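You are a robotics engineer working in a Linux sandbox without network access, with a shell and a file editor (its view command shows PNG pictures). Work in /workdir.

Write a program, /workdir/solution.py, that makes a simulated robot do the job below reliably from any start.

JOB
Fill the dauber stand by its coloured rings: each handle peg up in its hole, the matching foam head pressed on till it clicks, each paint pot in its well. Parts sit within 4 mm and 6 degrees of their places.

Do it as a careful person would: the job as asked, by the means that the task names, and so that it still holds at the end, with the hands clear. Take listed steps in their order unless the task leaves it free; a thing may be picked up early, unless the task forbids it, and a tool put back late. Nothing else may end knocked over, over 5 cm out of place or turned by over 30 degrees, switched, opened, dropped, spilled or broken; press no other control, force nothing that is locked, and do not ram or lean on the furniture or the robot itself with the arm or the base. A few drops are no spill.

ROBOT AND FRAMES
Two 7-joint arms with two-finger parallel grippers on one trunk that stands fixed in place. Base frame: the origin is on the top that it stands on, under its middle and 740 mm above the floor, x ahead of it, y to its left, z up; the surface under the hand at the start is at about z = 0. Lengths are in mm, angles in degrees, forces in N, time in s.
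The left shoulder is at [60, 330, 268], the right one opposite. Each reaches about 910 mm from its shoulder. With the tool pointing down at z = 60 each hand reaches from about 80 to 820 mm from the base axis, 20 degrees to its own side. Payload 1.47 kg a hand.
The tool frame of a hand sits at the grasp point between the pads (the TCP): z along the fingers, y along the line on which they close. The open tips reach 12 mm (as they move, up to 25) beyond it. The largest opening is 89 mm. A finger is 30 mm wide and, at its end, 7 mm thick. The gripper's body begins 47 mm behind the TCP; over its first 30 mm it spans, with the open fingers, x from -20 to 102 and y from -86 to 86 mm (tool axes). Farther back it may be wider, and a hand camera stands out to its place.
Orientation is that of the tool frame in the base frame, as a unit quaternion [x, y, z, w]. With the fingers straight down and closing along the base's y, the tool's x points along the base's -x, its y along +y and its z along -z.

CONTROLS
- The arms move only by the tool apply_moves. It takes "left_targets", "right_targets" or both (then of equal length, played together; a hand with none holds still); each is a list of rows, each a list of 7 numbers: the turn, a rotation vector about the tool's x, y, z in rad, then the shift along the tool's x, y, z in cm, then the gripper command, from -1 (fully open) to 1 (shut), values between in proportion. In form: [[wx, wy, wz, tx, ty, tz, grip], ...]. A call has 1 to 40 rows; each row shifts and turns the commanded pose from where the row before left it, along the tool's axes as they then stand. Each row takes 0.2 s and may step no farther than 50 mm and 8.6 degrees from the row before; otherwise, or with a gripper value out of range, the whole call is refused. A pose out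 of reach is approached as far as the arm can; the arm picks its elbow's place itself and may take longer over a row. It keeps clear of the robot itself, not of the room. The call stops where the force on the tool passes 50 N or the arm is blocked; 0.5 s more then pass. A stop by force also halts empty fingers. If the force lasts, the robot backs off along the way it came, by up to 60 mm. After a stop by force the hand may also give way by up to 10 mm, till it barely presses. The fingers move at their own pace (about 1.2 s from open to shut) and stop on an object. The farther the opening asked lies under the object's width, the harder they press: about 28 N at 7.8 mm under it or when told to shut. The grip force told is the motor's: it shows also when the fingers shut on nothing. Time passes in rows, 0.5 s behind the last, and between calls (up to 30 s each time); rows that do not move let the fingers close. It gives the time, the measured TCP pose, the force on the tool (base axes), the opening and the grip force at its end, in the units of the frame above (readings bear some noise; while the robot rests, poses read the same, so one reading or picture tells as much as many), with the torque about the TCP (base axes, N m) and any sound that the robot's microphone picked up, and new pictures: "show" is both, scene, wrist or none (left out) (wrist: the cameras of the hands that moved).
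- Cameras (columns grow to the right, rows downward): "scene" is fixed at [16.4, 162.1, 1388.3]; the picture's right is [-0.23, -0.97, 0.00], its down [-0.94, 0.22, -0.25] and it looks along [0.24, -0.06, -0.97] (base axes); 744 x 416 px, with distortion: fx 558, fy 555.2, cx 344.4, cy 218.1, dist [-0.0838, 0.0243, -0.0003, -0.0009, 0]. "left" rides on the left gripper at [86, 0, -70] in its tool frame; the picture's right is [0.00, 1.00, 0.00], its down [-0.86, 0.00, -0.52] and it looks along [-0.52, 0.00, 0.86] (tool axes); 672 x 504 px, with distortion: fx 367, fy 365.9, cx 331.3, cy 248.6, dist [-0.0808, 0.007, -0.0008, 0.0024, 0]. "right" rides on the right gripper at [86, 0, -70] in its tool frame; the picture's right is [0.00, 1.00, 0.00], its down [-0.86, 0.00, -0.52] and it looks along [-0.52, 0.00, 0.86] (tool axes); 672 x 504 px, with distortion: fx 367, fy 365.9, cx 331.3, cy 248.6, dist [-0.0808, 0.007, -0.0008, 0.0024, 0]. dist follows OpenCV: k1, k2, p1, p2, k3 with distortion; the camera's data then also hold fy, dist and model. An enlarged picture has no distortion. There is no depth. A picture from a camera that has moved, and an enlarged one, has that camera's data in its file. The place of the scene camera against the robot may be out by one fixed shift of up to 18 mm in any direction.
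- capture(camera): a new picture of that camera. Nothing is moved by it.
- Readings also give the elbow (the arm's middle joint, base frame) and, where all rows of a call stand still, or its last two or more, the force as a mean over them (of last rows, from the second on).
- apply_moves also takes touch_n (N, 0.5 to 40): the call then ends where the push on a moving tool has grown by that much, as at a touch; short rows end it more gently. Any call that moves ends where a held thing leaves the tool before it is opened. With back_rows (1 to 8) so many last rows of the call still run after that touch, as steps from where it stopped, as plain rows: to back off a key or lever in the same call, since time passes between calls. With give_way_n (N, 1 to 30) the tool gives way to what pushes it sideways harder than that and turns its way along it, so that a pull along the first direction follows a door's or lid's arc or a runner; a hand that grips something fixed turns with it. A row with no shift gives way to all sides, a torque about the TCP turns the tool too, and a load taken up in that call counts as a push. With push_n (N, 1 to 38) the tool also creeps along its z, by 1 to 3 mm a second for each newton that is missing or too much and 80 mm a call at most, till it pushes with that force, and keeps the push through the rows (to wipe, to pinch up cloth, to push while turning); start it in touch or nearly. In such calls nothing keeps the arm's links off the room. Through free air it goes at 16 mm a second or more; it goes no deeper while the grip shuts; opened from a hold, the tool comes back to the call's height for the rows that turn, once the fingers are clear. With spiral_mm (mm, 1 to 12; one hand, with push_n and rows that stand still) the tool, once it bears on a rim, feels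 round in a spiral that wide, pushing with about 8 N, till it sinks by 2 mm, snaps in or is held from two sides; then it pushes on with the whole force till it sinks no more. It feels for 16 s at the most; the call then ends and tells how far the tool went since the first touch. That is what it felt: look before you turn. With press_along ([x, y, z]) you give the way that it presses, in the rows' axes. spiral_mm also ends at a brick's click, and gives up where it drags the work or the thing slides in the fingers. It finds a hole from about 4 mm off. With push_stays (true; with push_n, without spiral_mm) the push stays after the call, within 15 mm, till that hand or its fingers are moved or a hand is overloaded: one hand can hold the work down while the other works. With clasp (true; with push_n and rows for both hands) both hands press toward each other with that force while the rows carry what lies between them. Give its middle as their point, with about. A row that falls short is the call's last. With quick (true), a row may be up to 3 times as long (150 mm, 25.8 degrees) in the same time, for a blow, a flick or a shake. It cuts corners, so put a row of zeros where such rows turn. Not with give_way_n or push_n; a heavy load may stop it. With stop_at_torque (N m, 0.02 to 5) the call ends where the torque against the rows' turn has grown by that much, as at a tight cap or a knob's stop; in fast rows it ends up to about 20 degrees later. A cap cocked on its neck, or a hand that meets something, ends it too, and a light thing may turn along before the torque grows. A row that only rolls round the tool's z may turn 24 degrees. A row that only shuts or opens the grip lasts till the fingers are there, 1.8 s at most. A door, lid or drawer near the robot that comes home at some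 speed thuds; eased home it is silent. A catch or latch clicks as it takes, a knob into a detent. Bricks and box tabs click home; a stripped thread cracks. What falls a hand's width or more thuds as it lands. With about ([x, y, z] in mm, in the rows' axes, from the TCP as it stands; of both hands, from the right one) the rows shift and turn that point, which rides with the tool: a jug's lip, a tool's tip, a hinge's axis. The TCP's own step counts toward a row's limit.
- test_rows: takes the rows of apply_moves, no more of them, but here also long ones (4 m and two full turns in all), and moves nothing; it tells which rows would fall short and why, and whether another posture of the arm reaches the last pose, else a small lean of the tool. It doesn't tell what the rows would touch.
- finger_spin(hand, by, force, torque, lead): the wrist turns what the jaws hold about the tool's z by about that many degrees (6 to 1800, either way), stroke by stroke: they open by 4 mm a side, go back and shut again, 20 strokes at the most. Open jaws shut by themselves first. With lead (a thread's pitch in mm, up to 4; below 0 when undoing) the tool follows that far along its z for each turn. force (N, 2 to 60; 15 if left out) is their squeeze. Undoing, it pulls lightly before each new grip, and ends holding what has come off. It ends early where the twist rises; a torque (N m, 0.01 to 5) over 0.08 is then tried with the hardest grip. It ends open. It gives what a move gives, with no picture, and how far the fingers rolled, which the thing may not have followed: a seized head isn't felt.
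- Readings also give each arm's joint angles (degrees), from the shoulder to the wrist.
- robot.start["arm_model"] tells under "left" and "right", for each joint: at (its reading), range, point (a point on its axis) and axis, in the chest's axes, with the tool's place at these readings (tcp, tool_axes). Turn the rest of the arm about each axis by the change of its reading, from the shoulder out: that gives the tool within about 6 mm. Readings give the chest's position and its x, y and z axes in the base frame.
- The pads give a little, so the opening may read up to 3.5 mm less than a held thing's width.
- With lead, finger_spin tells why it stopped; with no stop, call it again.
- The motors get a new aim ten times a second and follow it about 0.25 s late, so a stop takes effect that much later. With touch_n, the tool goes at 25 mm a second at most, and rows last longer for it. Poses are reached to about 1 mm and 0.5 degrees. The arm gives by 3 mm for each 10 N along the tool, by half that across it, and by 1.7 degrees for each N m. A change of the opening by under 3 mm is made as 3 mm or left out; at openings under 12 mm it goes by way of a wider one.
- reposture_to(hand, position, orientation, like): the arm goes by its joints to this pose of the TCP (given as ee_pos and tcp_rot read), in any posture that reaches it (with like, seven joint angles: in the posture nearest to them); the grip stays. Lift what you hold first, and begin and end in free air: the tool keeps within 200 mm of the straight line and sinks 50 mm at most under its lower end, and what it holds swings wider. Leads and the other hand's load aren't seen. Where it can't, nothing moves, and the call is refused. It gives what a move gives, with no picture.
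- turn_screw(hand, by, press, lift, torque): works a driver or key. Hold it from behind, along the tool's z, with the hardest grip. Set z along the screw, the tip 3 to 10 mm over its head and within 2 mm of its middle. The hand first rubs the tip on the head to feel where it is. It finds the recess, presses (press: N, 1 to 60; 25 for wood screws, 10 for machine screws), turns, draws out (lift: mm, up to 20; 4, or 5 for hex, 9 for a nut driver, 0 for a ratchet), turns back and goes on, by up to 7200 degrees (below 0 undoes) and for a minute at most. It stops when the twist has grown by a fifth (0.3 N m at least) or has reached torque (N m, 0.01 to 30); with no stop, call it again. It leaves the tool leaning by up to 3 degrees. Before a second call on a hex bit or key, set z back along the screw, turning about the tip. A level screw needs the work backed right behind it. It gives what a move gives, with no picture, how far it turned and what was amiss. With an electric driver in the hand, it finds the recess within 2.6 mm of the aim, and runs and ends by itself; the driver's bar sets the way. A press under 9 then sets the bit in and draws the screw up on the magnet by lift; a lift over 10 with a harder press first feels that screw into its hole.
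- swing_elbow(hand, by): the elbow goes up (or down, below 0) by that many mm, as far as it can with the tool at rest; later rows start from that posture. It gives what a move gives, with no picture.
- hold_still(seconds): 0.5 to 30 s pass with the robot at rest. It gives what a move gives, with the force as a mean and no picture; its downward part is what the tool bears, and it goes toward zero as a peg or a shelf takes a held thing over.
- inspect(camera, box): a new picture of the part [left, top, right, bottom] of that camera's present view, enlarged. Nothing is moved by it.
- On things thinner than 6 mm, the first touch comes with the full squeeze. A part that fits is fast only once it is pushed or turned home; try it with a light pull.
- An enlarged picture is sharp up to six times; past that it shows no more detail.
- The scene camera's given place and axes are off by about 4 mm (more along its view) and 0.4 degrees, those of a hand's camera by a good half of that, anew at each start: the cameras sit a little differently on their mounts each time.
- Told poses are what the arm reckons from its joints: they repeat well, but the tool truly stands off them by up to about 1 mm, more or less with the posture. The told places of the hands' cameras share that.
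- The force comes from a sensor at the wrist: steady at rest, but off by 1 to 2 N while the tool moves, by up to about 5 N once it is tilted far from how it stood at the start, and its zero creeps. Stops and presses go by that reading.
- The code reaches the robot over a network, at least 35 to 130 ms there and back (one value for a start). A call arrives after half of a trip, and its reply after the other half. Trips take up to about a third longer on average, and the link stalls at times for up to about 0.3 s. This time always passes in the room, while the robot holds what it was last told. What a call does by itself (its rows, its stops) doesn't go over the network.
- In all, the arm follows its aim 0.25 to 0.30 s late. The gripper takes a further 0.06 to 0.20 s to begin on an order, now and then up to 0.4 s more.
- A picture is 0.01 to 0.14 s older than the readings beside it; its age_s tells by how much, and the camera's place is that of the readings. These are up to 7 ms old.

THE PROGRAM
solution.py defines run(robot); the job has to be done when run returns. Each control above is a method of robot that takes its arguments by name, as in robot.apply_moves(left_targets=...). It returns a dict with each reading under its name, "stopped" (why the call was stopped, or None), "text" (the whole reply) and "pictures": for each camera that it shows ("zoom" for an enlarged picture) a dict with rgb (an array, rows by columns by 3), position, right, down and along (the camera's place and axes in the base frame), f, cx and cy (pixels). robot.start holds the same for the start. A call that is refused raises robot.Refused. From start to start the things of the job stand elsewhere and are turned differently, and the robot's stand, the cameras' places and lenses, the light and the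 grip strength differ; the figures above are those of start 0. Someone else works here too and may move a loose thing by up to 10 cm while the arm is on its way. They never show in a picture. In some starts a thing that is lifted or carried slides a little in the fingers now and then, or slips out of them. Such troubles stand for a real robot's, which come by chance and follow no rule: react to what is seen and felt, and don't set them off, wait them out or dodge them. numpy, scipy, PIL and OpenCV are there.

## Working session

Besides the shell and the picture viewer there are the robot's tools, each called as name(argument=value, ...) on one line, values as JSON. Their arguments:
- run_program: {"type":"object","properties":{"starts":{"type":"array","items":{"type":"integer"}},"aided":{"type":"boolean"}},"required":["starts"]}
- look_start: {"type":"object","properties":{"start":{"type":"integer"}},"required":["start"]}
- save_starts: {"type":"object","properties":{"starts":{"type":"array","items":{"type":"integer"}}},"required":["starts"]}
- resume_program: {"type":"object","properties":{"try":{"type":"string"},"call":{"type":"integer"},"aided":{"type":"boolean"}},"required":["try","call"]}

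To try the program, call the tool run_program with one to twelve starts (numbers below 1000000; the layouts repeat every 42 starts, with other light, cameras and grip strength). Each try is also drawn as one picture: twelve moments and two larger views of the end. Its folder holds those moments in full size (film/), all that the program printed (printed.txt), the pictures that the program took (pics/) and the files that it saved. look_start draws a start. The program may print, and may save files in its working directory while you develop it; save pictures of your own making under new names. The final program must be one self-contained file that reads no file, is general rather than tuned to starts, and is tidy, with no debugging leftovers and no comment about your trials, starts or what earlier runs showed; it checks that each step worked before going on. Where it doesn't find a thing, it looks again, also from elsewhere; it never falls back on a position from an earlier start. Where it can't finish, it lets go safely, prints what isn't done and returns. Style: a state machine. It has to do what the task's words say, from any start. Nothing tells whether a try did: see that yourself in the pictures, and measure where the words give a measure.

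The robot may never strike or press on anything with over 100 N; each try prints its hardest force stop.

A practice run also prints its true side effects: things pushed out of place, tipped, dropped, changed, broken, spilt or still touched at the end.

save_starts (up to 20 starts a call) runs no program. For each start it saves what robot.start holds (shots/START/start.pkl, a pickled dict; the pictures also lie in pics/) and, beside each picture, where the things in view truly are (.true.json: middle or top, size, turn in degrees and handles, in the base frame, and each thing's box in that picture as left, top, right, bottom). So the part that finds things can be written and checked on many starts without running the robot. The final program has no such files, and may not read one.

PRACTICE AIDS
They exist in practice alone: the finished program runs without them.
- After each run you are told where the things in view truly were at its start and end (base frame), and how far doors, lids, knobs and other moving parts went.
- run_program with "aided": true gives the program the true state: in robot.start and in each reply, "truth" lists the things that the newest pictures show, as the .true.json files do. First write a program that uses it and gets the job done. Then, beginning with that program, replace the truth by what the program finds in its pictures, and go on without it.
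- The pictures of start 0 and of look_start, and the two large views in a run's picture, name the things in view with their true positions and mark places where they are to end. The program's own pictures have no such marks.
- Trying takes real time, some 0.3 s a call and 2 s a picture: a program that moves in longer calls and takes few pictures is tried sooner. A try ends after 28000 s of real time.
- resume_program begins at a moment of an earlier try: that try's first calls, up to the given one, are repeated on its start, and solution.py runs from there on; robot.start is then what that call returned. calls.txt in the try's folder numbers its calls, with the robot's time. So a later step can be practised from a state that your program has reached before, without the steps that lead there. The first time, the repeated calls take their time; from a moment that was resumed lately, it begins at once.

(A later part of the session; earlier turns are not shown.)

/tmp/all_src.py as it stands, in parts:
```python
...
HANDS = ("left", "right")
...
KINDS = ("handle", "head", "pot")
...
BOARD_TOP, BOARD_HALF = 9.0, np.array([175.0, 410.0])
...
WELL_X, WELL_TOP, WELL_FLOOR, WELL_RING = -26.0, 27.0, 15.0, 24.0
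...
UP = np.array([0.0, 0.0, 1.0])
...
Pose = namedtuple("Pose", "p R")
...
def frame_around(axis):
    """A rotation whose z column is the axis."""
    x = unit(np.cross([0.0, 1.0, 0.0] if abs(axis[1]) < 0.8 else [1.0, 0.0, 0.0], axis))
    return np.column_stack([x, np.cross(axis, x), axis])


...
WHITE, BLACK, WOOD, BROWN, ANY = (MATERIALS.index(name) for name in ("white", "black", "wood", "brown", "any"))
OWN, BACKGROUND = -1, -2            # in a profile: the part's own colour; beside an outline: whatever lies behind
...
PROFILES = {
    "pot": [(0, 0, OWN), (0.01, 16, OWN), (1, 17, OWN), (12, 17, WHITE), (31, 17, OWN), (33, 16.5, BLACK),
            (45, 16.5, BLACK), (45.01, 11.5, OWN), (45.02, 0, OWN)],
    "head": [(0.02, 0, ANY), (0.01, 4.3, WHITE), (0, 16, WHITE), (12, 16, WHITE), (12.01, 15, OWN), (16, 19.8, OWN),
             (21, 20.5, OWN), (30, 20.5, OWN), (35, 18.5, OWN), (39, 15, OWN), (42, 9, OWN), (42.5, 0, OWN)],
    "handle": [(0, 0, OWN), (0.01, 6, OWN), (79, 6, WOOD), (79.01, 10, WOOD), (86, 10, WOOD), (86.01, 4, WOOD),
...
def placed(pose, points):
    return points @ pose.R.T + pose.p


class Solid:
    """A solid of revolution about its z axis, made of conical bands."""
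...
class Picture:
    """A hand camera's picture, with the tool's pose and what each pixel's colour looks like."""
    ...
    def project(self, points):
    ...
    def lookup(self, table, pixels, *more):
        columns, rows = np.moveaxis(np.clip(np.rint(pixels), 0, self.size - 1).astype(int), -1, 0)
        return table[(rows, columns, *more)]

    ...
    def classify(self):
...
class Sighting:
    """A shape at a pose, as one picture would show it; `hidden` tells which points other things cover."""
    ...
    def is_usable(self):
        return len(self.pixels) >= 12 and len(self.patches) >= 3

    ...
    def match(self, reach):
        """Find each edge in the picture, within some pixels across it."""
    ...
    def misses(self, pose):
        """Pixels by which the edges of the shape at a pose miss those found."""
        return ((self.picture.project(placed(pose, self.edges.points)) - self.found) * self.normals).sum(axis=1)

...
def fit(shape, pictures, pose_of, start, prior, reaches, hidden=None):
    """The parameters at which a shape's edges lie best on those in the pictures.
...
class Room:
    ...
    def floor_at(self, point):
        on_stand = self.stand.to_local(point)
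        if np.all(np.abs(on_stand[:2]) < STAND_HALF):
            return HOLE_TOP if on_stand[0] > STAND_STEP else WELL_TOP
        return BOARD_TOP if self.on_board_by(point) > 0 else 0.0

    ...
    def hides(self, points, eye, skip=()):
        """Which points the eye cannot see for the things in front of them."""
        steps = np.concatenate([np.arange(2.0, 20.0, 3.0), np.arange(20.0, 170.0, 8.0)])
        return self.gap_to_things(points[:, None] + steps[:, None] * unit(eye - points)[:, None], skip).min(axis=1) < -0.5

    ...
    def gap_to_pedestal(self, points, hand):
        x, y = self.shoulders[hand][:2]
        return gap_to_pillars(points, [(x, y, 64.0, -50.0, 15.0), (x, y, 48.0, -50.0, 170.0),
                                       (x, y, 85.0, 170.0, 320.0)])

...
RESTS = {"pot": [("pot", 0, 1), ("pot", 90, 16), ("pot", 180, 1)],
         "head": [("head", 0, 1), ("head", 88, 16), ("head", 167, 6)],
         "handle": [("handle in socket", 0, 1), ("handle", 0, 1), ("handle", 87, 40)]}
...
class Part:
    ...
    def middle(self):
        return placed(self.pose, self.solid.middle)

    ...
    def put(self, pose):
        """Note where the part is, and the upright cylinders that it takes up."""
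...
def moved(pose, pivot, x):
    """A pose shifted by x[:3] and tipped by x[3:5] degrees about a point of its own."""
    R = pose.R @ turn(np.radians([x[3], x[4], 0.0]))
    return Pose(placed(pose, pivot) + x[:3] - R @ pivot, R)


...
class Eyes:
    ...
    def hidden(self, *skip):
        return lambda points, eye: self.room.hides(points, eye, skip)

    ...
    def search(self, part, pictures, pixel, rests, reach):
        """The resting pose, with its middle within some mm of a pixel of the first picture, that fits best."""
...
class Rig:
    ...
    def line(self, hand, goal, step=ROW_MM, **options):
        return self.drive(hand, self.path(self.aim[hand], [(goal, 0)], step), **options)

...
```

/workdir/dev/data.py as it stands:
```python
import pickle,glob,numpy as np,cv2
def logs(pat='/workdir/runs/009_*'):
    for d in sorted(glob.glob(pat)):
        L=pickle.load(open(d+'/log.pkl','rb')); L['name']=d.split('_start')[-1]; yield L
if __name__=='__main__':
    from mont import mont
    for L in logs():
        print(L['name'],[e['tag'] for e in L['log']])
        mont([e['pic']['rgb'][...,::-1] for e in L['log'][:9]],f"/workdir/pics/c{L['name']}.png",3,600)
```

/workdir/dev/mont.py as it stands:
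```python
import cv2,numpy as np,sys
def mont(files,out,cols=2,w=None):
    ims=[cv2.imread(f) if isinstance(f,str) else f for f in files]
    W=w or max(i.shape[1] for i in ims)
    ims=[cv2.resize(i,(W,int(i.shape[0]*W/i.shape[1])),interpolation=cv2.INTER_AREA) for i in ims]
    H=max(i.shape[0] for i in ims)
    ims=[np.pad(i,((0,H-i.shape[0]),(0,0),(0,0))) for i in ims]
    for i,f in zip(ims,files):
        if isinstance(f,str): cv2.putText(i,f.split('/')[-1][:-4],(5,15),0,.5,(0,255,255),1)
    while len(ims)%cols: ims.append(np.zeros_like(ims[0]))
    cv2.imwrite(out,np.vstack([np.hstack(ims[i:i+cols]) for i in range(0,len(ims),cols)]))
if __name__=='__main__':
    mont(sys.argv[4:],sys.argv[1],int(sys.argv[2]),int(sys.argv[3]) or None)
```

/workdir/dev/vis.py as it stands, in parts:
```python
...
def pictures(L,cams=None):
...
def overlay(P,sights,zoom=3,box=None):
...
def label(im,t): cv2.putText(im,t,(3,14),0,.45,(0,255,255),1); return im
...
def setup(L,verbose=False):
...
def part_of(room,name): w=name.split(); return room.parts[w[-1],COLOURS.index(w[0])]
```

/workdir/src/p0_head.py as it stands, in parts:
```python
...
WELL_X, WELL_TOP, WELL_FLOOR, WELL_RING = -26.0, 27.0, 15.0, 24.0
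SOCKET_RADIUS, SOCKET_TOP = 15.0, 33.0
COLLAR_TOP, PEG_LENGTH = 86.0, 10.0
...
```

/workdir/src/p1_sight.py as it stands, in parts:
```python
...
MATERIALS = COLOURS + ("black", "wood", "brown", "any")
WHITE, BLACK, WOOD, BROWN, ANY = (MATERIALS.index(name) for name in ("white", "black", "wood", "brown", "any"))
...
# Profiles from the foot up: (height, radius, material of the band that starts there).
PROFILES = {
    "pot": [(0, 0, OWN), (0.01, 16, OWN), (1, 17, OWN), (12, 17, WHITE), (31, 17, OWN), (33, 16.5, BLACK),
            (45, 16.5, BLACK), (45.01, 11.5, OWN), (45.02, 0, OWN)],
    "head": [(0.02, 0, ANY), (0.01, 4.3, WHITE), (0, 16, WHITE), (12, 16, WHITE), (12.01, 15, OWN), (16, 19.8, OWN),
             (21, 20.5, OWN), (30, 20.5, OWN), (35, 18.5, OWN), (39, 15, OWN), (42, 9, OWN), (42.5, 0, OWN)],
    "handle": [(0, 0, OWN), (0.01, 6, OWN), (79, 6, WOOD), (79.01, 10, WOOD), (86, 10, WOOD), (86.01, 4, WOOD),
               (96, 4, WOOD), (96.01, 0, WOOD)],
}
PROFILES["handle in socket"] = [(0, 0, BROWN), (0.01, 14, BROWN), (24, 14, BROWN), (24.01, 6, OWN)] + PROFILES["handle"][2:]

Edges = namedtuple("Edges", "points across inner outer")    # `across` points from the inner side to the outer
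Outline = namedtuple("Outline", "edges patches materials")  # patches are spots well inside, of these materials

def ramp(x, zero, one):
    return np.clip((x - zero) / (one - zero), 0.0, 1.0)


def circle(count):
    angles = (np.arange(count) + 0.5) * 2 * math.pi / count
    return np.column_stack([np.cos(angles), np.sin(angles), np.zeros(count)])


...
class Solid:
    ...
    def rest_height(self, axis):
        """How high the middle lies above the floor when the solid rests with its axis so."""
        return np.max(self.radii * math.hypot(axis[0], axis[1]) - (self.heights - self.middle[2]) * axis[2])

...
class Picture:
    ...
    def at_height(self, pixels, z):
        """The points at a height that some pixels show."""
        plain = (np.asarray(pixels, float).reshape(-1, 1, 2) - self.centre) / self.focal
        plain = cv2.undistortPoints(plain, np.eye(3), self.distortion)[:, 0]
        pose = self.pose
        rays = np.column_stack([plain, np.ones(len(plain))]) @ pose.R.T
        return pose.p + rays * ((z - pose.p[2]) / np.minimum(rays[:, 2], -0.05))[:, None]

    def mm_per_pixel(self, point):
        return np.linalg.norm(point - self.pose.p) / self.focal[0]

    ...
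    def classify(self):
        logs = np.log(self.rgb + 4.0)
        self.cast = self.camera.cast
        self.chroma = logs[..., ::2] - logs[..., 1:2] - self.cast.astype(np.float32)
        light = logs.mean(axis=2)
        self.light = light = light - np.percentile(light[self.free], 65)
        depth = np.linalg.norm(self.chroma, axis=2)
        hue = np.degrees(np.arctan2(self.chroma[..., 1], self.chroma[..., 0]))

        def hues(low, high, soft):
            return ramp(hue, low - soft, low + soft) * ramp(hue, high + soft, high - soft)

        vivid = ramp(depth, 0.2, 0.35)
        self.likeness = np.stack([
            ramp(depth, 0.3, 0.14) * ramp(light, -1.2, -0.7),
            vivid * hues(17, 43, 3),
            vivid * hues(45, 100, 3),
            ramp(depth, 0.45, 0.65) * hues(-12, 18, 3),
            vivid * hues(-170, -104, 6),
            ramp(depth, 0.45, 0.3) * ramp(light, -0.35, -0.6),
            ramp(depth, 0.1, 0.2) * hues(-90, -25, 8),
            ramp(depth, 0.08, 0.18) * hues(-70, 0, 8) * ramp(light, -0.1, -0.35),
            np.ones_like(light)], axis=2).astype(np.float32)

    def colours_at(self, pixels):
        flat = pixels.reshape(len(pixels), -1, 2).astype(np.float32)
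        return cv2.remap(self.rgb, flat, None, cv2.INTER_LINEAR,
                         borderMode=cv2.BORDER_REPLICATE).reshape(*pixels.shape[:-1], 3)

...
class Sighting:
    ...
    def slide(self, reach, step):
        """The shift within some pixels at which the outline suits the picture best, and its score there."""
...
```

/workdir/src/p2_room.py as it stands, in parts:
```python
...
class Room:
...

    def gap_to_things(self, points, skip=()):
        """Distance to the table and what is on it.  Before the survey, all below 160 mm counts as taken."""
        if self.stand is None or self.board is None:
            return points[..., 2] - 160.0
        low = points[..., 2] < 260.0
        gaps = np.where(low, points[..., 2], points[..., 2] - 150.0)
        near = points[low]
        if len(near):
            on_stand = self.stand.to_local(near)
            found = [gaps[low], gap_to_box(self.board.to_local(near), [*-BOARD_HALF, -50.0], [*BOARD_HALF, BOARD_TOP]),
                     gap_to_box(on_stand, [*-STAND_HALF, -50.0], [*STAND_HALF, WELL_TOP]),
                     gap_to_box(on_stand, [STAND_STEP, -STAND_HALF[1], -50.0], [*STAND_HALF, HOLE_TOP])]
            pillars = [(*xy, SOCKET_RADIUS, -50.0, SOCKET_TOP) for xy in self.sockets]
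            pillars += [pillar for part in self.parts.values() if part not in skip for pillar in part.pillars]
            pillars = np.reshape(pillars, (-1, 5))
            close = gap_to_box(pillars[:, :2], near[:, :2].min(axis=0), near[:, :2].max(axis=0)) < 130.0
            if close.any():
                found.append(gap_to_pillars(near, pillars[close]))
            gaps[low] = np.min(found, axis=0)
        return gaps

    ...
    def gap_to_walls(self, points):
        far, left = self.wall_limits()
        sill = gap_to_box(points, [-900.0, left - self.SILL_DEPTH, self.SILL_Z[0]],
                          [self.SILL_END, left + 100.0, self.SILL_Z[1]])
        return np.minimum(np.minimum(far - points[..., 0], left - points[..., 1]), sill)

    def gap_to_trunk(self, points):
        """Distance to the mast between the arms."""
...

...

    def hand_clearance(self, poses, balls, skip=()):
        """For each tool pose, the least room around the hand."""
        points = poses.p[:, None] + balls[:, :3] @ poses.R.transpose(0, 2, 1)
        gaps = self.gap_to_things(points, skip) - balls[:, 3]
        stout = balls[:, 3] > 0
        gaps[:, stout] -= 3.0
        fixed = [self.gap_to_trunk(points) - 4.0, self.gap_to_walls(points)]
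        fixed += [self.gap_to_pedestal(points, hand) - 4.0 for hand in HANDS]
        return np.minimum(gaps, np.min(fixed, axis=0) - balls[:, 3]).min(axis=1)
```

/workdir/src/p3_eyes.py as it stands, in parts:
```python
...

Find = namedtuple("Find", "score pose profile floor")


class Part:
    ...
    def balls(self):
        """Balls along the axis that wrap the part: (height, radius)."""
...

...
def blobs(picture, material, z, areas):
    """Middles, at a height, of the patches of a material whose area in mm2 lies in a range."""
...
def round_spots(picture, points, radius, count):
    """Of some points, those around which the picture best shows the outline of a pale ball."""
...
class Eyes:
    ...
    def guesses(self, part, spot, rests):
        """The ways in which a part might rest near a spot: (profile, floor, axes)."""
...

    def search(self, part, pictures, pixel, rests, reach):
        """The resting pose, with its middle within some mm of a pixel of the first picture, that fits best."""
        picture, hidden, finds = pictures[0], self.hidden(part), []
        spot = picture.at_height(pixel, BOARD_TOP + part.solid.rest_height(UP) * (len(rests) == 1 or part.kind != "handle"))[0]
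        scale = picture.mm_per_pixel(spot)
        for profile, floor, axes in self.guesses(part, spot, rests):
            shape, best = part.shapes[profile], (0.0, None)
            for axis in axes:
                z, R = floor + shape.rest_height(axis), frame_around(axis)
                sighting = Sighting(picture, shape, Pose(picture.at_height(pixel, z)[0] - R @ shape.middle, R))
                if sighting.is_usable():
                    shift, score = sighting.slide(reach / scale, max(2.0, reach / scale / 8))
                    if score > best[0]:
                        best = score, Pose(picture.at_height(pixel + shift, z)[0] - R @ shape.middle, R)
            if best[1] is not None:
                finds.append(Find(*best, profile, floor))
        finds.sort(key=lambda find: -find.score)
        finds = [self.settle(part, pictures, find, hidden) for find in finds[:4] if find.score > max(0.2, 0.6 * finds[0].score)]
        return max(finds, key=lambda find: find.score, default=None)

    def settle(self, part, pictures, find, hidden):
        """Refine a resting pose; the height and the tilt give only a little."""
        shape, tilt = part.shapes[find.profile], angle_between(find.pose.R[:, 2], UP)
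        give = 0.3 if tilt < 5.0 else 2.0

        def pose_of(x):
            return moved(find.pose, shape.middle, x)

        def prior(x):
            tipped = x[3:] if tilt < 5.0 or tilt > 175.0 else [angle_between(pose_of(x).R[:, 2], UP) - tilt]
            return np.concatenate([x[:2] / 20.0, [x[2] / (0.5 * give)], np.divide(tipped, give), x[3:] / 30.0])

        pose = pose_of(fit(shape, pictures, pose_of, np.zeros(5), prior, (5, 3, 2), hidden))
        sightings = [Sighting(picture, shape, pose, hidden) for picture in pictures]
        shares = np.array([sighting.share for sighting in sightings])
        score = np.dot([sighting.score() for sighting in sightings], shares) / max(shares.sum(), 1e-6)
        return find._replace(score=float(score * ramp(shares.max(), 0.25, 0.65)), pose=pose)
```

View /workdir/pics/a.png

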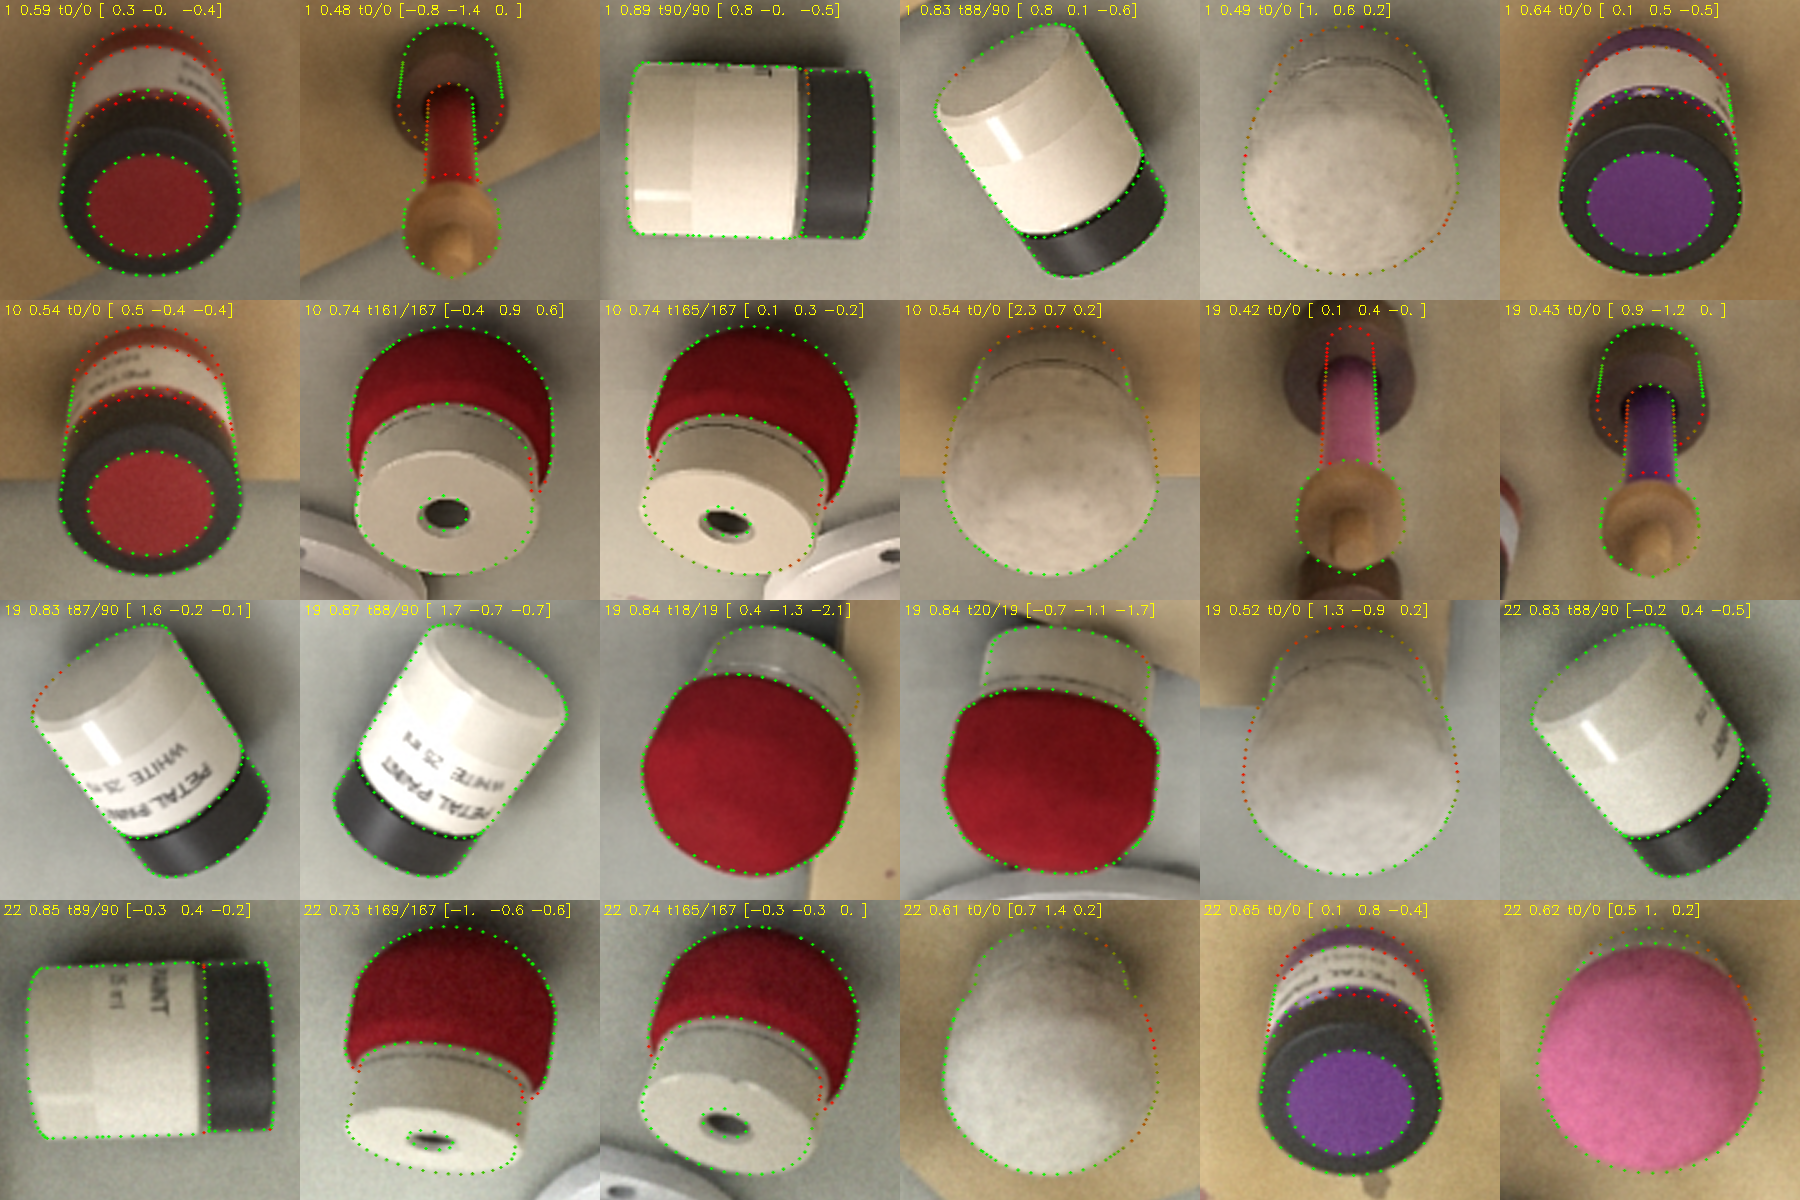

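```bash
cd /workdir && cat > dev/v7.py <<'E'
import vis
from vis import *
# refine profiles: items = (profile, colour, pose, pictures)
PROFILES['pot']=[(0,0,OWN),(0.01,16,OWN),(1,17,OWN),(12,17,WHITE),(31,17,OWN),(33.5,17,BLACK),(44,17,BLACK),(45,16,BLACK),(45.01,12,OWN),(45.02,0,OWN)]
PROFILES['handle']=[(0,0,OWN),(0.01,6,OWN),(80,6,WOOD),(80.01,10,WOOD),(86,10,WOOD),(86.01,4,WOOD),(96,4,WOOD),(96.01,0,WOOD)]
PROFILES['handle in socket']=[(0,0,BROWN),(0.01,15,BROWN),(24,15,BROWN),(24.01,6,OWN)]+PROFILES['handle'][2:]
items=[]
for L in logs():
    eyes,Ps=setup(L)
    for P in Ps: P.likeness=None
    for n,T in L['truth'].items():
        if n.split()[-1] not in KINDS: continue
        part=part_of(eyes.room,n); c=np.array(T['centre'],float)
        pics=[P for P in Ps if np.linalg.norm(P.pose.p-c)<330 and P.lookup(P.free,P.project(c))]
        if not any(P.tag==n for P in pics): continue
        for P in pics: P.classify()
        P=[P for P in pics if P.tag==n][0]
        f=eyes.search(part,[P],P.project(c),RESTS[part.kind][:1 if T['tilt']==0 else 9],6)
        items.append([f.profile,part.colour,f.pose,[P for P in pics if P.tag==n]+[P for P in pics if P.tag!=n][:2],f,T])
    for P in Ps: P.likeness=None; P.chroma=None; P.light=None
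    if len(items)>100: break
Picture.side_agreement=lambda self,p,n,i,o:1.0
for it in range(4):
  for name in ('pot','head','handle in socket'):
    prof=np.array(PROFILES[name],float); A=[];B=[]; n=len(prof)
    for item in items:
        if item[0]!=name: continue
        _,col,pose,pics,f,T=item; sh=Solid(prof,col); up=T['tilt']==0
        if up: p0=pose.p.copy(); p0[2]=f.floor; pose=Pose(p0,np.eye(3))
        x=fit(sh,pics,lambda x:moved(pose,sh.middle,x),np.zeros(5),lambda x:x/([20,20,.02,.02,.02] if up else [20,20,5,9,9]),(3,2)); pose=item[2]=moved(pose,sh.middle,x)
        for P in pics:
            s=Sighting(P,sh,pose)
            if not s.is_usable(): continue
            m=s.match(2.5).misses(pose); pts=s.edges.points; r=np.hypot(pts[:,0],pts[:,1]); rad=pts*[1,1,0]/r[:,None]
            dr=((P.project(placed(pose,pts+rad*.1))-s.pixels)*s.normals).sum(1)*10; dh=((P.project(placed(pose,pts+UP*.1))-s.pixels)*s.normals).sum(1)*10
            for i in range(len(pts)):
                if s.quality[i]<.6 or abs(m[i])>2.2: continue
                a=prof[:-1,:2]; d=prof[1:,:2]-a; t=np.clip(((np.array([pts[i,2],r[i]])-a)*d).sum(1)/(d*d).sum(1),0,1); k=np.linalg.norm(a+t[:,None]*d-[pts[i,2],r[i]],axis=1).argmin()
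                row=np.zeros(2*n); w=1/np.sqrt(1+(m[i]/.7)**2)
                for j,wt in ((k,1-t[k]),(k+1,t[k])): row[j]+=wt*dh[i]; row[n+j]+=wt*dr[i]
                A.append(row*w); B.append(-m[i]*w)
    A=np.array(A);B=np.array(B); ties=[]
    for j in range(n-1):
        if abs(prof[j+1,0]-prof[j,0])<.05: row=np.zeros(2*n); row[j]=300; row[j+1]=-300; ties.append(row)
    A2=np.vstack([A,np.eye(2*n)*6,ties]); d=np.linalg.lstsq(A2,np.r_[B,np.zeros(len(A2)-len(B))],rcond=None)[0]
    new=prof.copy(); new[:,0]+=d[:n]; new[:,1]+=d[n:]
    for j in range(n-1):
        if abs(prof[j+1,0]-prof[j,0])<.05: new[j+1,0]=new[j,0]+prof[j+1,0]-prof[j,0]
    PROFILES[name]=new
    if it==3: print(name,len(B),'rms',B.std().round(2)); print(new.T[:2]); print(np.sqrt((A*A).sum(0)).reshape(2,-1).round())
for name in ('pot','head','handle in socket'):
    e=np.array([placed(i[2],Solid(PROFILES[name],0).middle)-i[5]['centre'] for i in items if i[0]==name]); print(name,e.mean(0),e.std(0))
E
python3 dev/v7.py
```

```text
pot 2518 rms 0.3
[[ 0.14  0.15  1.23 12.06 30.34 33.11 44.38 45.08 45.09 45.1 ]
 [-0.   15.79 16.84 17.21 16.99 16.87 16.81 16.04 11.6  -0.  ]]
[[ 0. 20.  9. 13. 14. 19. 16. 17. 14.  0.]
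 [ 0.  9. 25. 31. 27. 22. 32.  9. 30.  0.]]
head 2202 rms 0.39
[[ 0.14  0.13  0.12 12.01 12.02 15.85 20.96 30.13 34.37 39.1  41.9  42.5 ]
 [-0.    3.99 16.58 16.65 15.03 19.67 20.2  20.27 18.22 14.49  9.27  0.  ]]
[[ 0.  8. 21. 12.  8. 12.  2.  8. 13. 18. 12.  0.]
 [ 0.  9. 24. 15.  5. 26. 21. 28. 20. 16.  5.  0.]]
handle in socket 1707 rms 0.36
[[-0.12 -0.11 23.68 23.69 80.16 80.17 85.91 85.92 95.76 95.77]
 [ 0.   15.62 15.92  6.05  5.64  9.88  9.97  4.04  3.62  0.  ]]
[[ 0.  6.  8.  2.  0. 10.  9.  0.  4.  0.]
 [ 0. 24. 27. 25. 16. 24. 23.  0.  7.  0.]]
pot [ 0.44  0.17 -0.33] [0.41 0.45 0.2 ]
head [0.44 0.16 0.01] [0.56 0.58 0.43]
handle in socket [ 0.15 -0.16 -0.12] [0.45 0.32 0.  ]
```

```bash
cd /workdir && python3 - <<'E'
s=open('src/p1_sight.py').read()
old=s[s.index("PROFILES = {"):s.index("Edges = namedtuple")]
new='''PROFILES = {
    "pot": [(0, 0, OWN), (0.01, 15.8, OWN), (1.2, 16.9, OWN), (12, 17.1, WHITE), (30.3, 17, ANY), (33.1, 16.9, BLACK),
            (44.3, 16.9, BLACK), (45, 16, BLACK), (45.01, 11.6, OWN), (45.02, 0, OWN)],
    "head": [(0.02, 0, ANY), (0.01, 4, WHITE), (0, 16.6, WHITE), (12, 16.6, WHITE), (12.01, 15, OWN), (15.9, 19.7, OWN),
             (21, 20.3, OWN), (30.1, 20.3, OWN), (34.4, 18.2, OWN), (39.1, 14.5, OWN), (41.9, 9.3, OWN), (42.5, 0, OWN)],
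    "handle": [(0, 0, OWN), (0.01, 5.9, OWN), (80, 5.9, WOOD), (80.01, 10, WOOD), (86, 10, WOOD), (86.01, 4, WOOD),
               (96, 3.8, WOOD), (96.01, 0, WOOD)],
}
PROFILES["handle in socket"] = [(0, 0, BROWN), (0.01, 15.8, BROWN), (23.8, 15.9, BROWN), (23.81, 5.9, OWN),
                                *PROFILES["handle"][2:]]

'''
s=s.replace(old,new); open('src/p1_sight.py','w').write(s)
E
sed -i 's/SOCKET_RADIUS, SOCKET_TOP = 15.0/SOCKET_RADIUS, SOCKET_TOP = 16.0/' src/p0_head.py
cat > dev/v8.py <<'E'
from vis import *
from collections import defaultdict
D=defaultdict(list)
for L in logs():
    eyes,Ps=setup(L); room=eyes.room; shapes={}
    for n,T in L['truth'].items():
        if n.split()[-1] in KINDS:
            part=part_of(room,n); c=np.array(T['centre'],float); part.put(Pose(c-part.solid.middle,np.eye(3))); part.T=T
            if part.kind=='handle': room.sockets.append(c[:2])
    socks=room.sockets
    for P in Ps:
        feat=np.dstack([P.chroma,P.light])
        for part in room.parts.values():
            if part.pose is None or part.T['tilt'] or np.linalg.norm(P.pose.p-part.middle)>520: continue
            room.sockets=[s for s in socks if np.linalg.norm(s-part.middle[:2])>5]
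            sh=part.shapes[RESTS[part.kind][0][0]]; s=Sighting(P,sh,part.pose,eyes.hidden(part))
            if not s.is_usable(): continue
            for px,m in ((s.pixels-2.5*s.normals,s.edges.inner),(s.patches,s.materials)):
                for f,k in zip(P.lookup(feat,px),m):
                    if k!=ANY: D[MATERIALS[k],part.kind].append(f)
        room.sockets=socks
        pts=np.random.rand(1500,3)*[500,1000,0]+[80,room.board.xy[1]-500,0]; pts[:,2]=[room.floor_at(p) for p in pts]; px=P.project(pts)
        ok=P.lookup(P.free,px)&~room.hides(pts,P.pose.p)&(room.gap_to_pedestal(pts,'left')>30)&(room.gap_to_pedestal(pts,'right')>30)
        for f,z in zip(P.lookup(feat,px[ok]),pts[ok,2]): D['bg',{0:'table',9:'board'}.get(z,'stand')].append(f)
pickle.dump(dict(D),open('/tmp/col.pkl','wb'))
ims=[]
for k in sorted(D):
    F=np.array(D[k]); print(k,len(F),*[np.percentile(F[:,i],[5,50,95]) for i in range(3)])
    im=np.zeros((280,280,3),np.uint8); cv2.line(im,(100,0),(100,280),(80,80,80)); cv2.line(im,(0,170),(280,170),(80,80,80))
    for a,b,l in F[::max(1,len(F)//1500)]: cv2.circle(im,(int(100+a*100),int(170-b*100)),0,(255,int(np.clip(255+l*200,0,255)),int(np.clip(255+l*200,0,255))))
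    ims.append(label(im,' '.join(k)))
mont(ims,'/workdir/pics/a.png',6)
E
python3 dev/v8.py
```

```text
('bg', 'board') 30145 [0.08 0.11 0.16] [-0.3  -0.23 -0.16] [-0.47 -0.08  0.1 ]
('bg', 'stand') 6421 [-0.    0.24  0.54] [-0.47 -0.31  0.28] [-1.01 -0.23  0.06]
('bg', 'table') 16721 [-0.04 -0.03  0.  ] [-0.05  0.    0.02] [-0.21  0.06  0.23]
('black', 'pot') 13079 [-0.02  0.07  0.29] [-0.17 -0.01  0.18] [-1.28 -0.96 -0.52]
('brown', 'handle') 17802 [0.09 0.23 0.39] [-0.48 -0.18  0.02] [-1.61 -0.9  -0.39]
('green', 'handle') 1519 [-0.45 -0.27  0.01] [-0.82 -0.63 -0.37] [-1.58 -0.9  -0.46]
('green', 'head') 4785 [-0.59 -0.53 -0.27] [-0.78 -0.64 -0.51] [-1.25 -0.73 -0.43]
('green', 'pot') 1459 [-0.48 -0.27  0.02] [-0.65 -0.52 -0.15] [-1.1  -0.68 -0.27]
('pink', 'handle') 2773 [0.44 0.61 0.7 ] [0.01 0.18 0.28] [-0.95 -0.47 -0.19]
('pink', 'head') 3276 [0.43 0.62 0.69] [0.08 0.3  0.36] [-0.73 -0.3   0.  ]
('pink', 'pot') 2164 [0.31 0.54 0.59] [-0.04  0.21  0.31] [-0.65 -0.3  -0.02]
('purple', 'handle') 967 [0.28 0.45 0.73] [0.1  0.46 0.95] [-1.24 -0.72 -0.4 ]
('purple', 'head') 4368 [0.3  0.65 0.76] [0.35 0.92 1.01] [-1.23 -0.76 -0.37]
('purple', 'pot') 2454 [0.14 0.4  0.5 ] [-0.02  0.54  0.78] [-0.93 -0.49 -0.32]
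('red', 'handle') 908 [0.37 0.93 1.32] [-0.26 -0.11  0.02] [-1.73 -1.02 -0.49]
('red', 'head') 2079 [0.84 1.41 1.63] [-0.06  0.19  0.29] [-1.55 -1.01 -0.61]
('red', 'pot') 943 [0.22 0.74 1.1 ] [-0.28 -0.08  0.12] [-1.22 -0.68 -0.38]
('white', 'handle') 2449 [0.02 0.06 0.1 ] [-0.15 -0.08 -0.03] [-0.49 -0.09  0.14]
('white', 'head') 6604 [-0.02  0.04  0.12] [-0.19 -0.08  0.01] [-0.78 -0.36  0.17]
('white', 'pot') 7877 [-0.01  0.05  0.23] [-0.14 -0.03  0.1 ] [-0.47 -0.07  0.21]
('wood', 'handle') 5699 [0.16 0.24 0.34] [-0.48 -0.32 -0.17] [-0.69 -0.31 -0.03]
```

View /workdir/pics/a.png

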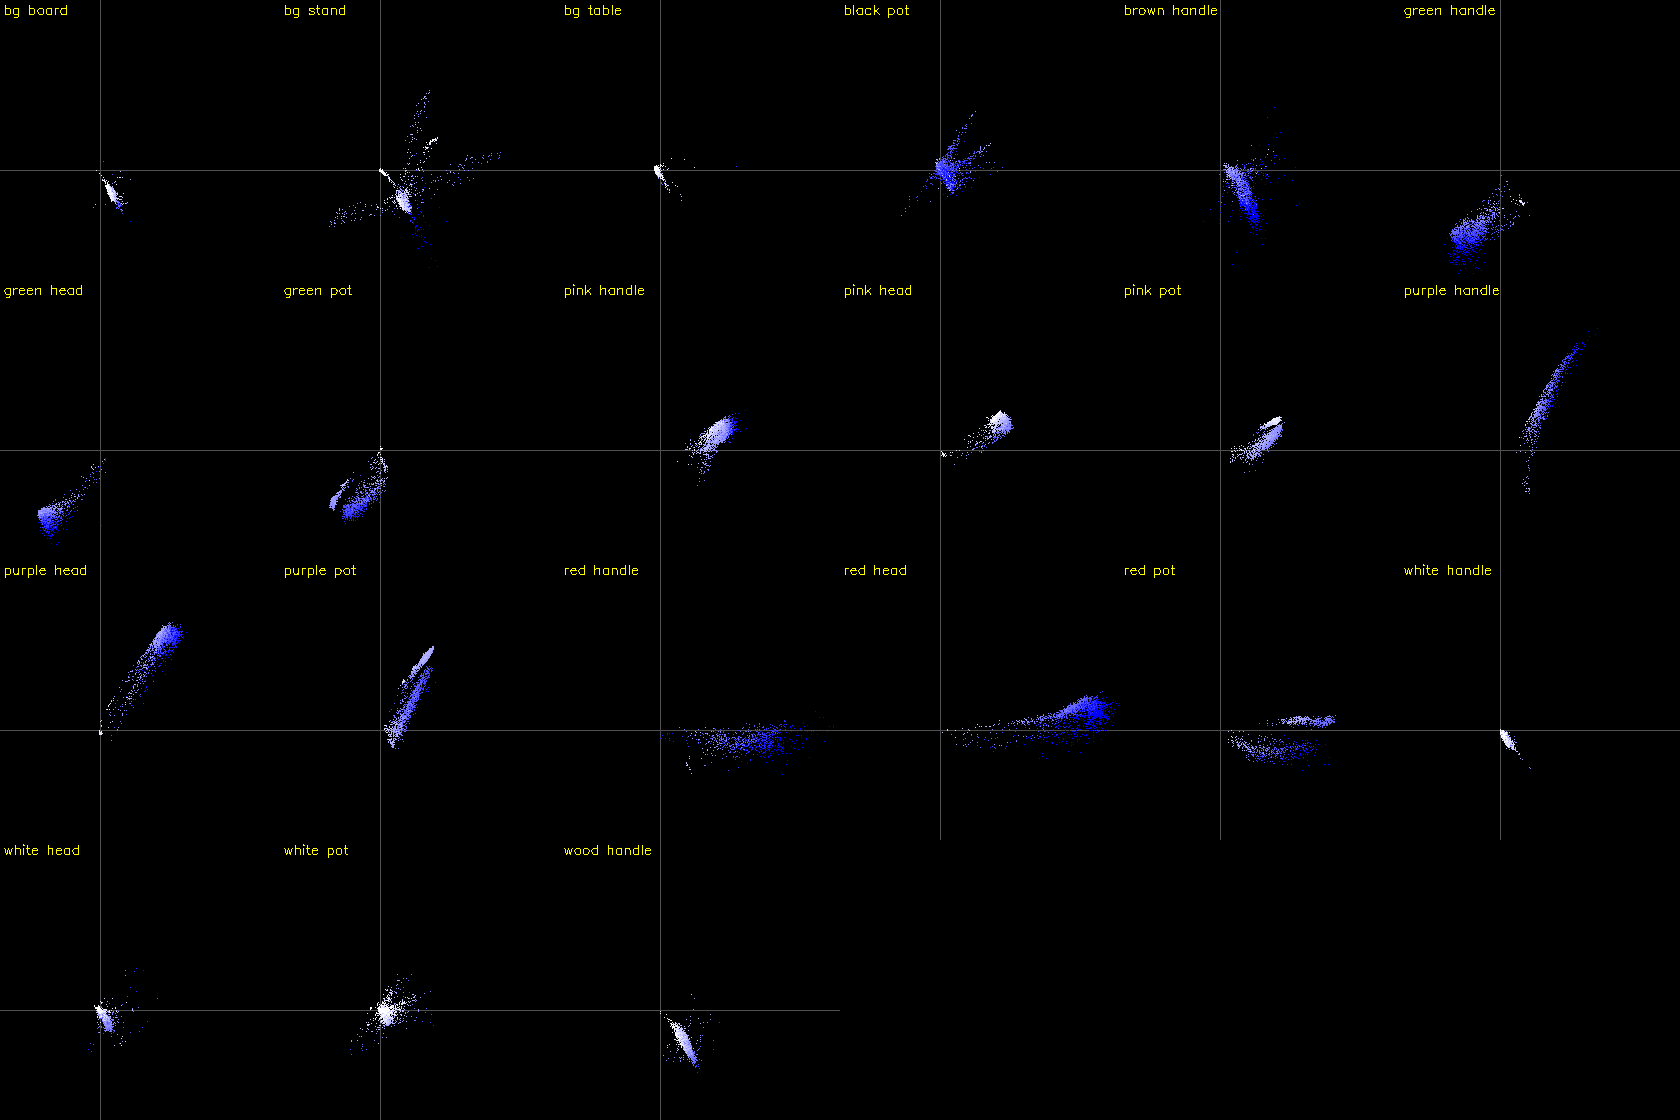

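```bash
cd /workdir && python3 - <<'E'
s=open('src/p1_sight.py').read()
old=s[s.index("        light = logs.mean(axis=2)"):s.index("    def colours_at")]
new='''        light = logs.mean(axis=2)
        light -= np.percentile(light[self.free], 65)
        red, blue = self.chroma[..., 0], self.chroma[..., 1]
        paint = 0.87 * red + 0.49 * blue            # light from the wood leaves this as it is
        woodiness = 0.49 * red - 0.87 * blue + 0.17 * np.minimum(light, 0.0)
        hue = np.degrees(np.arctan2(blue + 0.12, red - 0.05))

        def hues(low, high):
            return ramp(hue, low - 4.0, low + 4.0) * ramp(hue, high + 4.0, high - 4.0)

        plain, dull = ramp(np.abs(paint), 0.25, 0.13), ramp(np.abs(paint), 0.42, 0.27)
        self.likeness = np.stack([
            plain * ramp(woodiness, 0.22, 0.12) * ramp(light, -1.1, -0.7),
            ramp(paint, 0.17, 0.3) * hues(19.0, 47.0),
            ramp(paint, 0.12, 0.25) * hues(47.0, 110.0),
            ramp(paint, 0.2, 0.35) * hues(-30.0, 21.0),
            ramp(paint, -0.12, -0.25),
            dull * ramp(light, -0.35, -0.6),
            plain * ramp(woodiness, 0.08, 0.16),
            dull * ramp(light, -0.2, -0.45) * ramp(woodiness, -0.15, -0.03),
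            np.ones_like(light)], axis=2).astype(np.float32)

'''
s=s.replace(old,new); open('src/p1_sight.py','w').write(s)
s=open('src/p3_eyes.py').read()
old=s[s.index("    def search(self"):s.index("    def settle(self")]
new='''    def search(self, part, pictures, pixel, rests, reach):
        """The resting pose, with its middle within some mm of a pixel of the first picture, that fits best."""
        picture, finds = pictures[0], []
        spot = picture.at_height(pixel, 30.0)[0]
        reach /= picture.mm_per_pixel(spot)
        for profile, floor, axes in self.guesses(part, spot, rests):
            shape, best = part.shapes[profile], Find(0.0, None, profile, floor)
            for axis in axes:
                z, R = floor + shape.rest_height(axis), frame_around(axis)
                sighting = Sighting(picture, shape, Pose(picture.at_height(pixel, z)[0] - R @ shape.middle, R))
                shift, score = sighting.slide(reach, max(2.0, reach / 8)) if sighting.is_usable() else (None, 0.0)
                if score > best.score:
                    best = Find(score, Pose(picture.at_height(pixel + shift, z)[0] - R @ shape.middle, R), profile, floor)
            finds.append(best)
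        finds.sort(key=lambda find: -find.score)
        finds = [self.settle(part, pictures, find) for find in finds[:4] if find.score > max(0.25, 0.65 * finds[0].score)]
        return max(finds, key=lambda find: find.score, default=NOTHING)

'''
s=s.replace(old,new)
s=s.replace('''Find = namedtuple("Find", "score pose profile floor")
''','''Find = namedtuple("Find", "score pose profile floor")
NOTHING = Find(0.0, None, None, None)
''')
s=s.replace("def settle(self, part, pictures, find, hidden):","def settle(self, part, pictures, find):")
s=s.replace("        give = 0.3 if","        hidden = self.hidden(part)\n        give = 0.3 if")
s+='''
    def seeds(self, part, picture):
        """Pixels at which a picture might show a part."""
        if part.kind == "pot":
            pixels = blobs(picture, BLACK, 40.0, (120, 1800))
        elif part.colour != WHITE:
            pixels = blobs(picture, part.colour, 35.0, (250, 2200) if part.kind == "head" else (40, 1200))
        elif part.kind == "handle":
            pixels = np.vstack([blobs(picture, WHITE, 35.0, (40, 1200)), blobs(picture, WOOD, 35.0, (60, 450))])
        else:
            grid = np.stack(np.meshgrid(*(np.arange(low, high, 3.0) for low, high in self.room.work_area()), 30.0), -1)
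            pixels = round_spots(picture, grid.reshape(-1, 3), part.solid.radius, 6)
        return [pixel for pixel in pixels if self.is_vacant(part, picture, pixel)]

    def is_vacant(self, part, picture, pixel):
        """Whether a pixel looks into the work area, and at nothing that is known to be there."""
        room, spot = self.room, picture.at_height(pixel, 25.0)[0]
        low, high = np.transpose(room.work_area())
        if np.any(spot[:2] < low) or np.any(spot[:2] > high) or room.gap_to_robot(spot) < 8.0:
            return False
        unsure = [other for other in room.parts.values() if other is part or other.score < self.SURE]
        floor = room.floor_at(picture.at_height(pixel, WELL_TOP)[0])
        return not room.hides(picture.at_height(pixel, floor + 4.0), picture.pose.p, unsure)[0]
'''
open('src/p3_eyes.py','w').write(s)
s=open('src/p2_room.py').read()
s=s.replace('''    def gap_to_things(self''','''    def work_area(self):
        """The ranges of x and y in which a part may lie."""
        x, y = self.board.xy
        return (-70.0, x + BOARD_HALF[0] + 110.0), (y - BOARD_HALF[1] - 190.0, y + BOARD_HALF[1] + 135.0)

    def gap_to_things(self''')
s=s.replace('''    def hand_clearance(''','''    def gap_to_robot(self, points):
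        return np.min([self.gap_to_trunk(points), *(self.gap_to_pedestal(points, hand) for hand in HANDS)], axis=0)

    def hand_clearance(''')
s=s.replace('''        fixed = [self.gap_to_trunk(points) - 4.0, self.gap_to_walls(points)]
        fixed += [self.gap_to_pedestal(points, hand) - 4.0 for hand in HANDS]
        return np.minimum(gaps, np.min(fixed, axis=0) - balls[:, 3]).min(axis=1)''','''        fixed = np.minimum(self.gap_to_robot(points) - 4.0, self.gap_to_walls(points))
        return np.minimum(gaps, fixed - balls[:, 3]).min(axis=1)''')
open('src/p2_room.py','w').write(s)
E
cat > dev/v9.py <<'E'
from vis import *
from collections import defaultdict
G=defaultdict(list); B=defaultdict(list); t0=time.time(); bad=[]; weak=[]
for L in logs():
    eyes,Ps=setup(L); room=eyes.room
    for P in Ps:
        for n,T in L['truth'].items():
            if n.split()[-1] not in KINDS: continue
            part=part_of(room,n); c=np.array(T['centre'],float); got=0
            for px in eyes.seeds(part,P):
                f=eyes.search(part,[P],px,RESTS[part.kind][:1],{'pot':16,'head':10,'handle':24}[part.kind])
                if f.pose is None: continue
                err=np.linalg.norm(placed(f.pose,part.solid.middle)-c)
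                if err<15:
                    if not T['tilt']: got=max(got,f.score)
                else:
                    B[part.name].append(f.score)
                    if f.score>.45: bad.append(label(overlay(P,[Sighting(P,part.shapes[f.profile],f.pose)]),f"{L['name']} {part.name} {f.score:.2f}"))
            s=Sighting(P,part.shapes[RESTS[part.kind][0][0]],Pose(c-part.solid.middle,np.eye(3)))
            if s.share>.95 and not T['tilt']:
                G[part.name].append(got)
                if got<.45: s.score(); weak.append(label(overlay(P,[s]),f"{L['name']} {part.name} {got:.2f}"))
print(time.time()-t0,len(bad),len(weak))
for k in sorted(G): print(k,len(G[k]),np.percentile(G[k],[0,10,30,50,90]),'false',len(B[k]),np.sort(B[k])[-3:])
if bad: mont(bad[:28],'/workdir/pics/a.png',7,220)
mont(weak[::max(1,len(weak)//35+1)],'/workdir/pics/b.png',7,220)
E
python3 dev/v9.py
```

```text
268.5268495082855 161 15
green handle 16 [0.74 0.76 0.78 0.81 0.83] false 137 [0.28 0.28 0.3 ]
green head 44 [0.78 0.81 0.82 0.85 0.93] false 22 [0.24 0.24 0.27]
green pot 12 [0.75 0.76 0.78 0.82 0.86] false 306 [0.48 0.48 0.54]
pink handle 32 [0.51 0.67 0.72 0.74 0.78] false 164 [0.55 0.57 0.6 ]
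pink head 15 [0.26 0.39 0.73 0.77 0.8 ] false 7 [0.27 0.29 0.32]
pink pot 39 [0.58 0.69 0.75 0.76 0.85] false 288 [0.54 0.6  0.6 ]
purple handle 16 [0.6  0.61 0.64 0.65 0.73] false 146 [0.36 0.37 0.5 ]
purple head 20 [0.32 0.8  0.83 0.84 0.92] false 27 [0.27 0.28 0.31]
purple pot 45 [0.74 0.75 0.78 0.8  0.83] false 281 [0.54 0.58 0.61]
red handle 5 [0.57 0.58 0.63 0.73 0.78] false 167 [0.63 0.63 0.69]
red head 17 [0.66 0.72 0.81 0.85 0.9 ] false 31 [0.23 0.3  0.32]
red pot 14 [0.   0.64 0.71 0.74 0.77] false 314 [0.48 0.51 0.54]
white handle 32 [0.   0.   0.73 0.78 0.85] false 740 [0.5  0.5  0.51]
white head 13 [0.   0.11 0.58 0.64 0.68] false 448 [0.54 0.54 0.57]
white pot 8 [0.68 0.69 0.77 0.78 0.84] false 510 [0.5  0.52 0.52]
```

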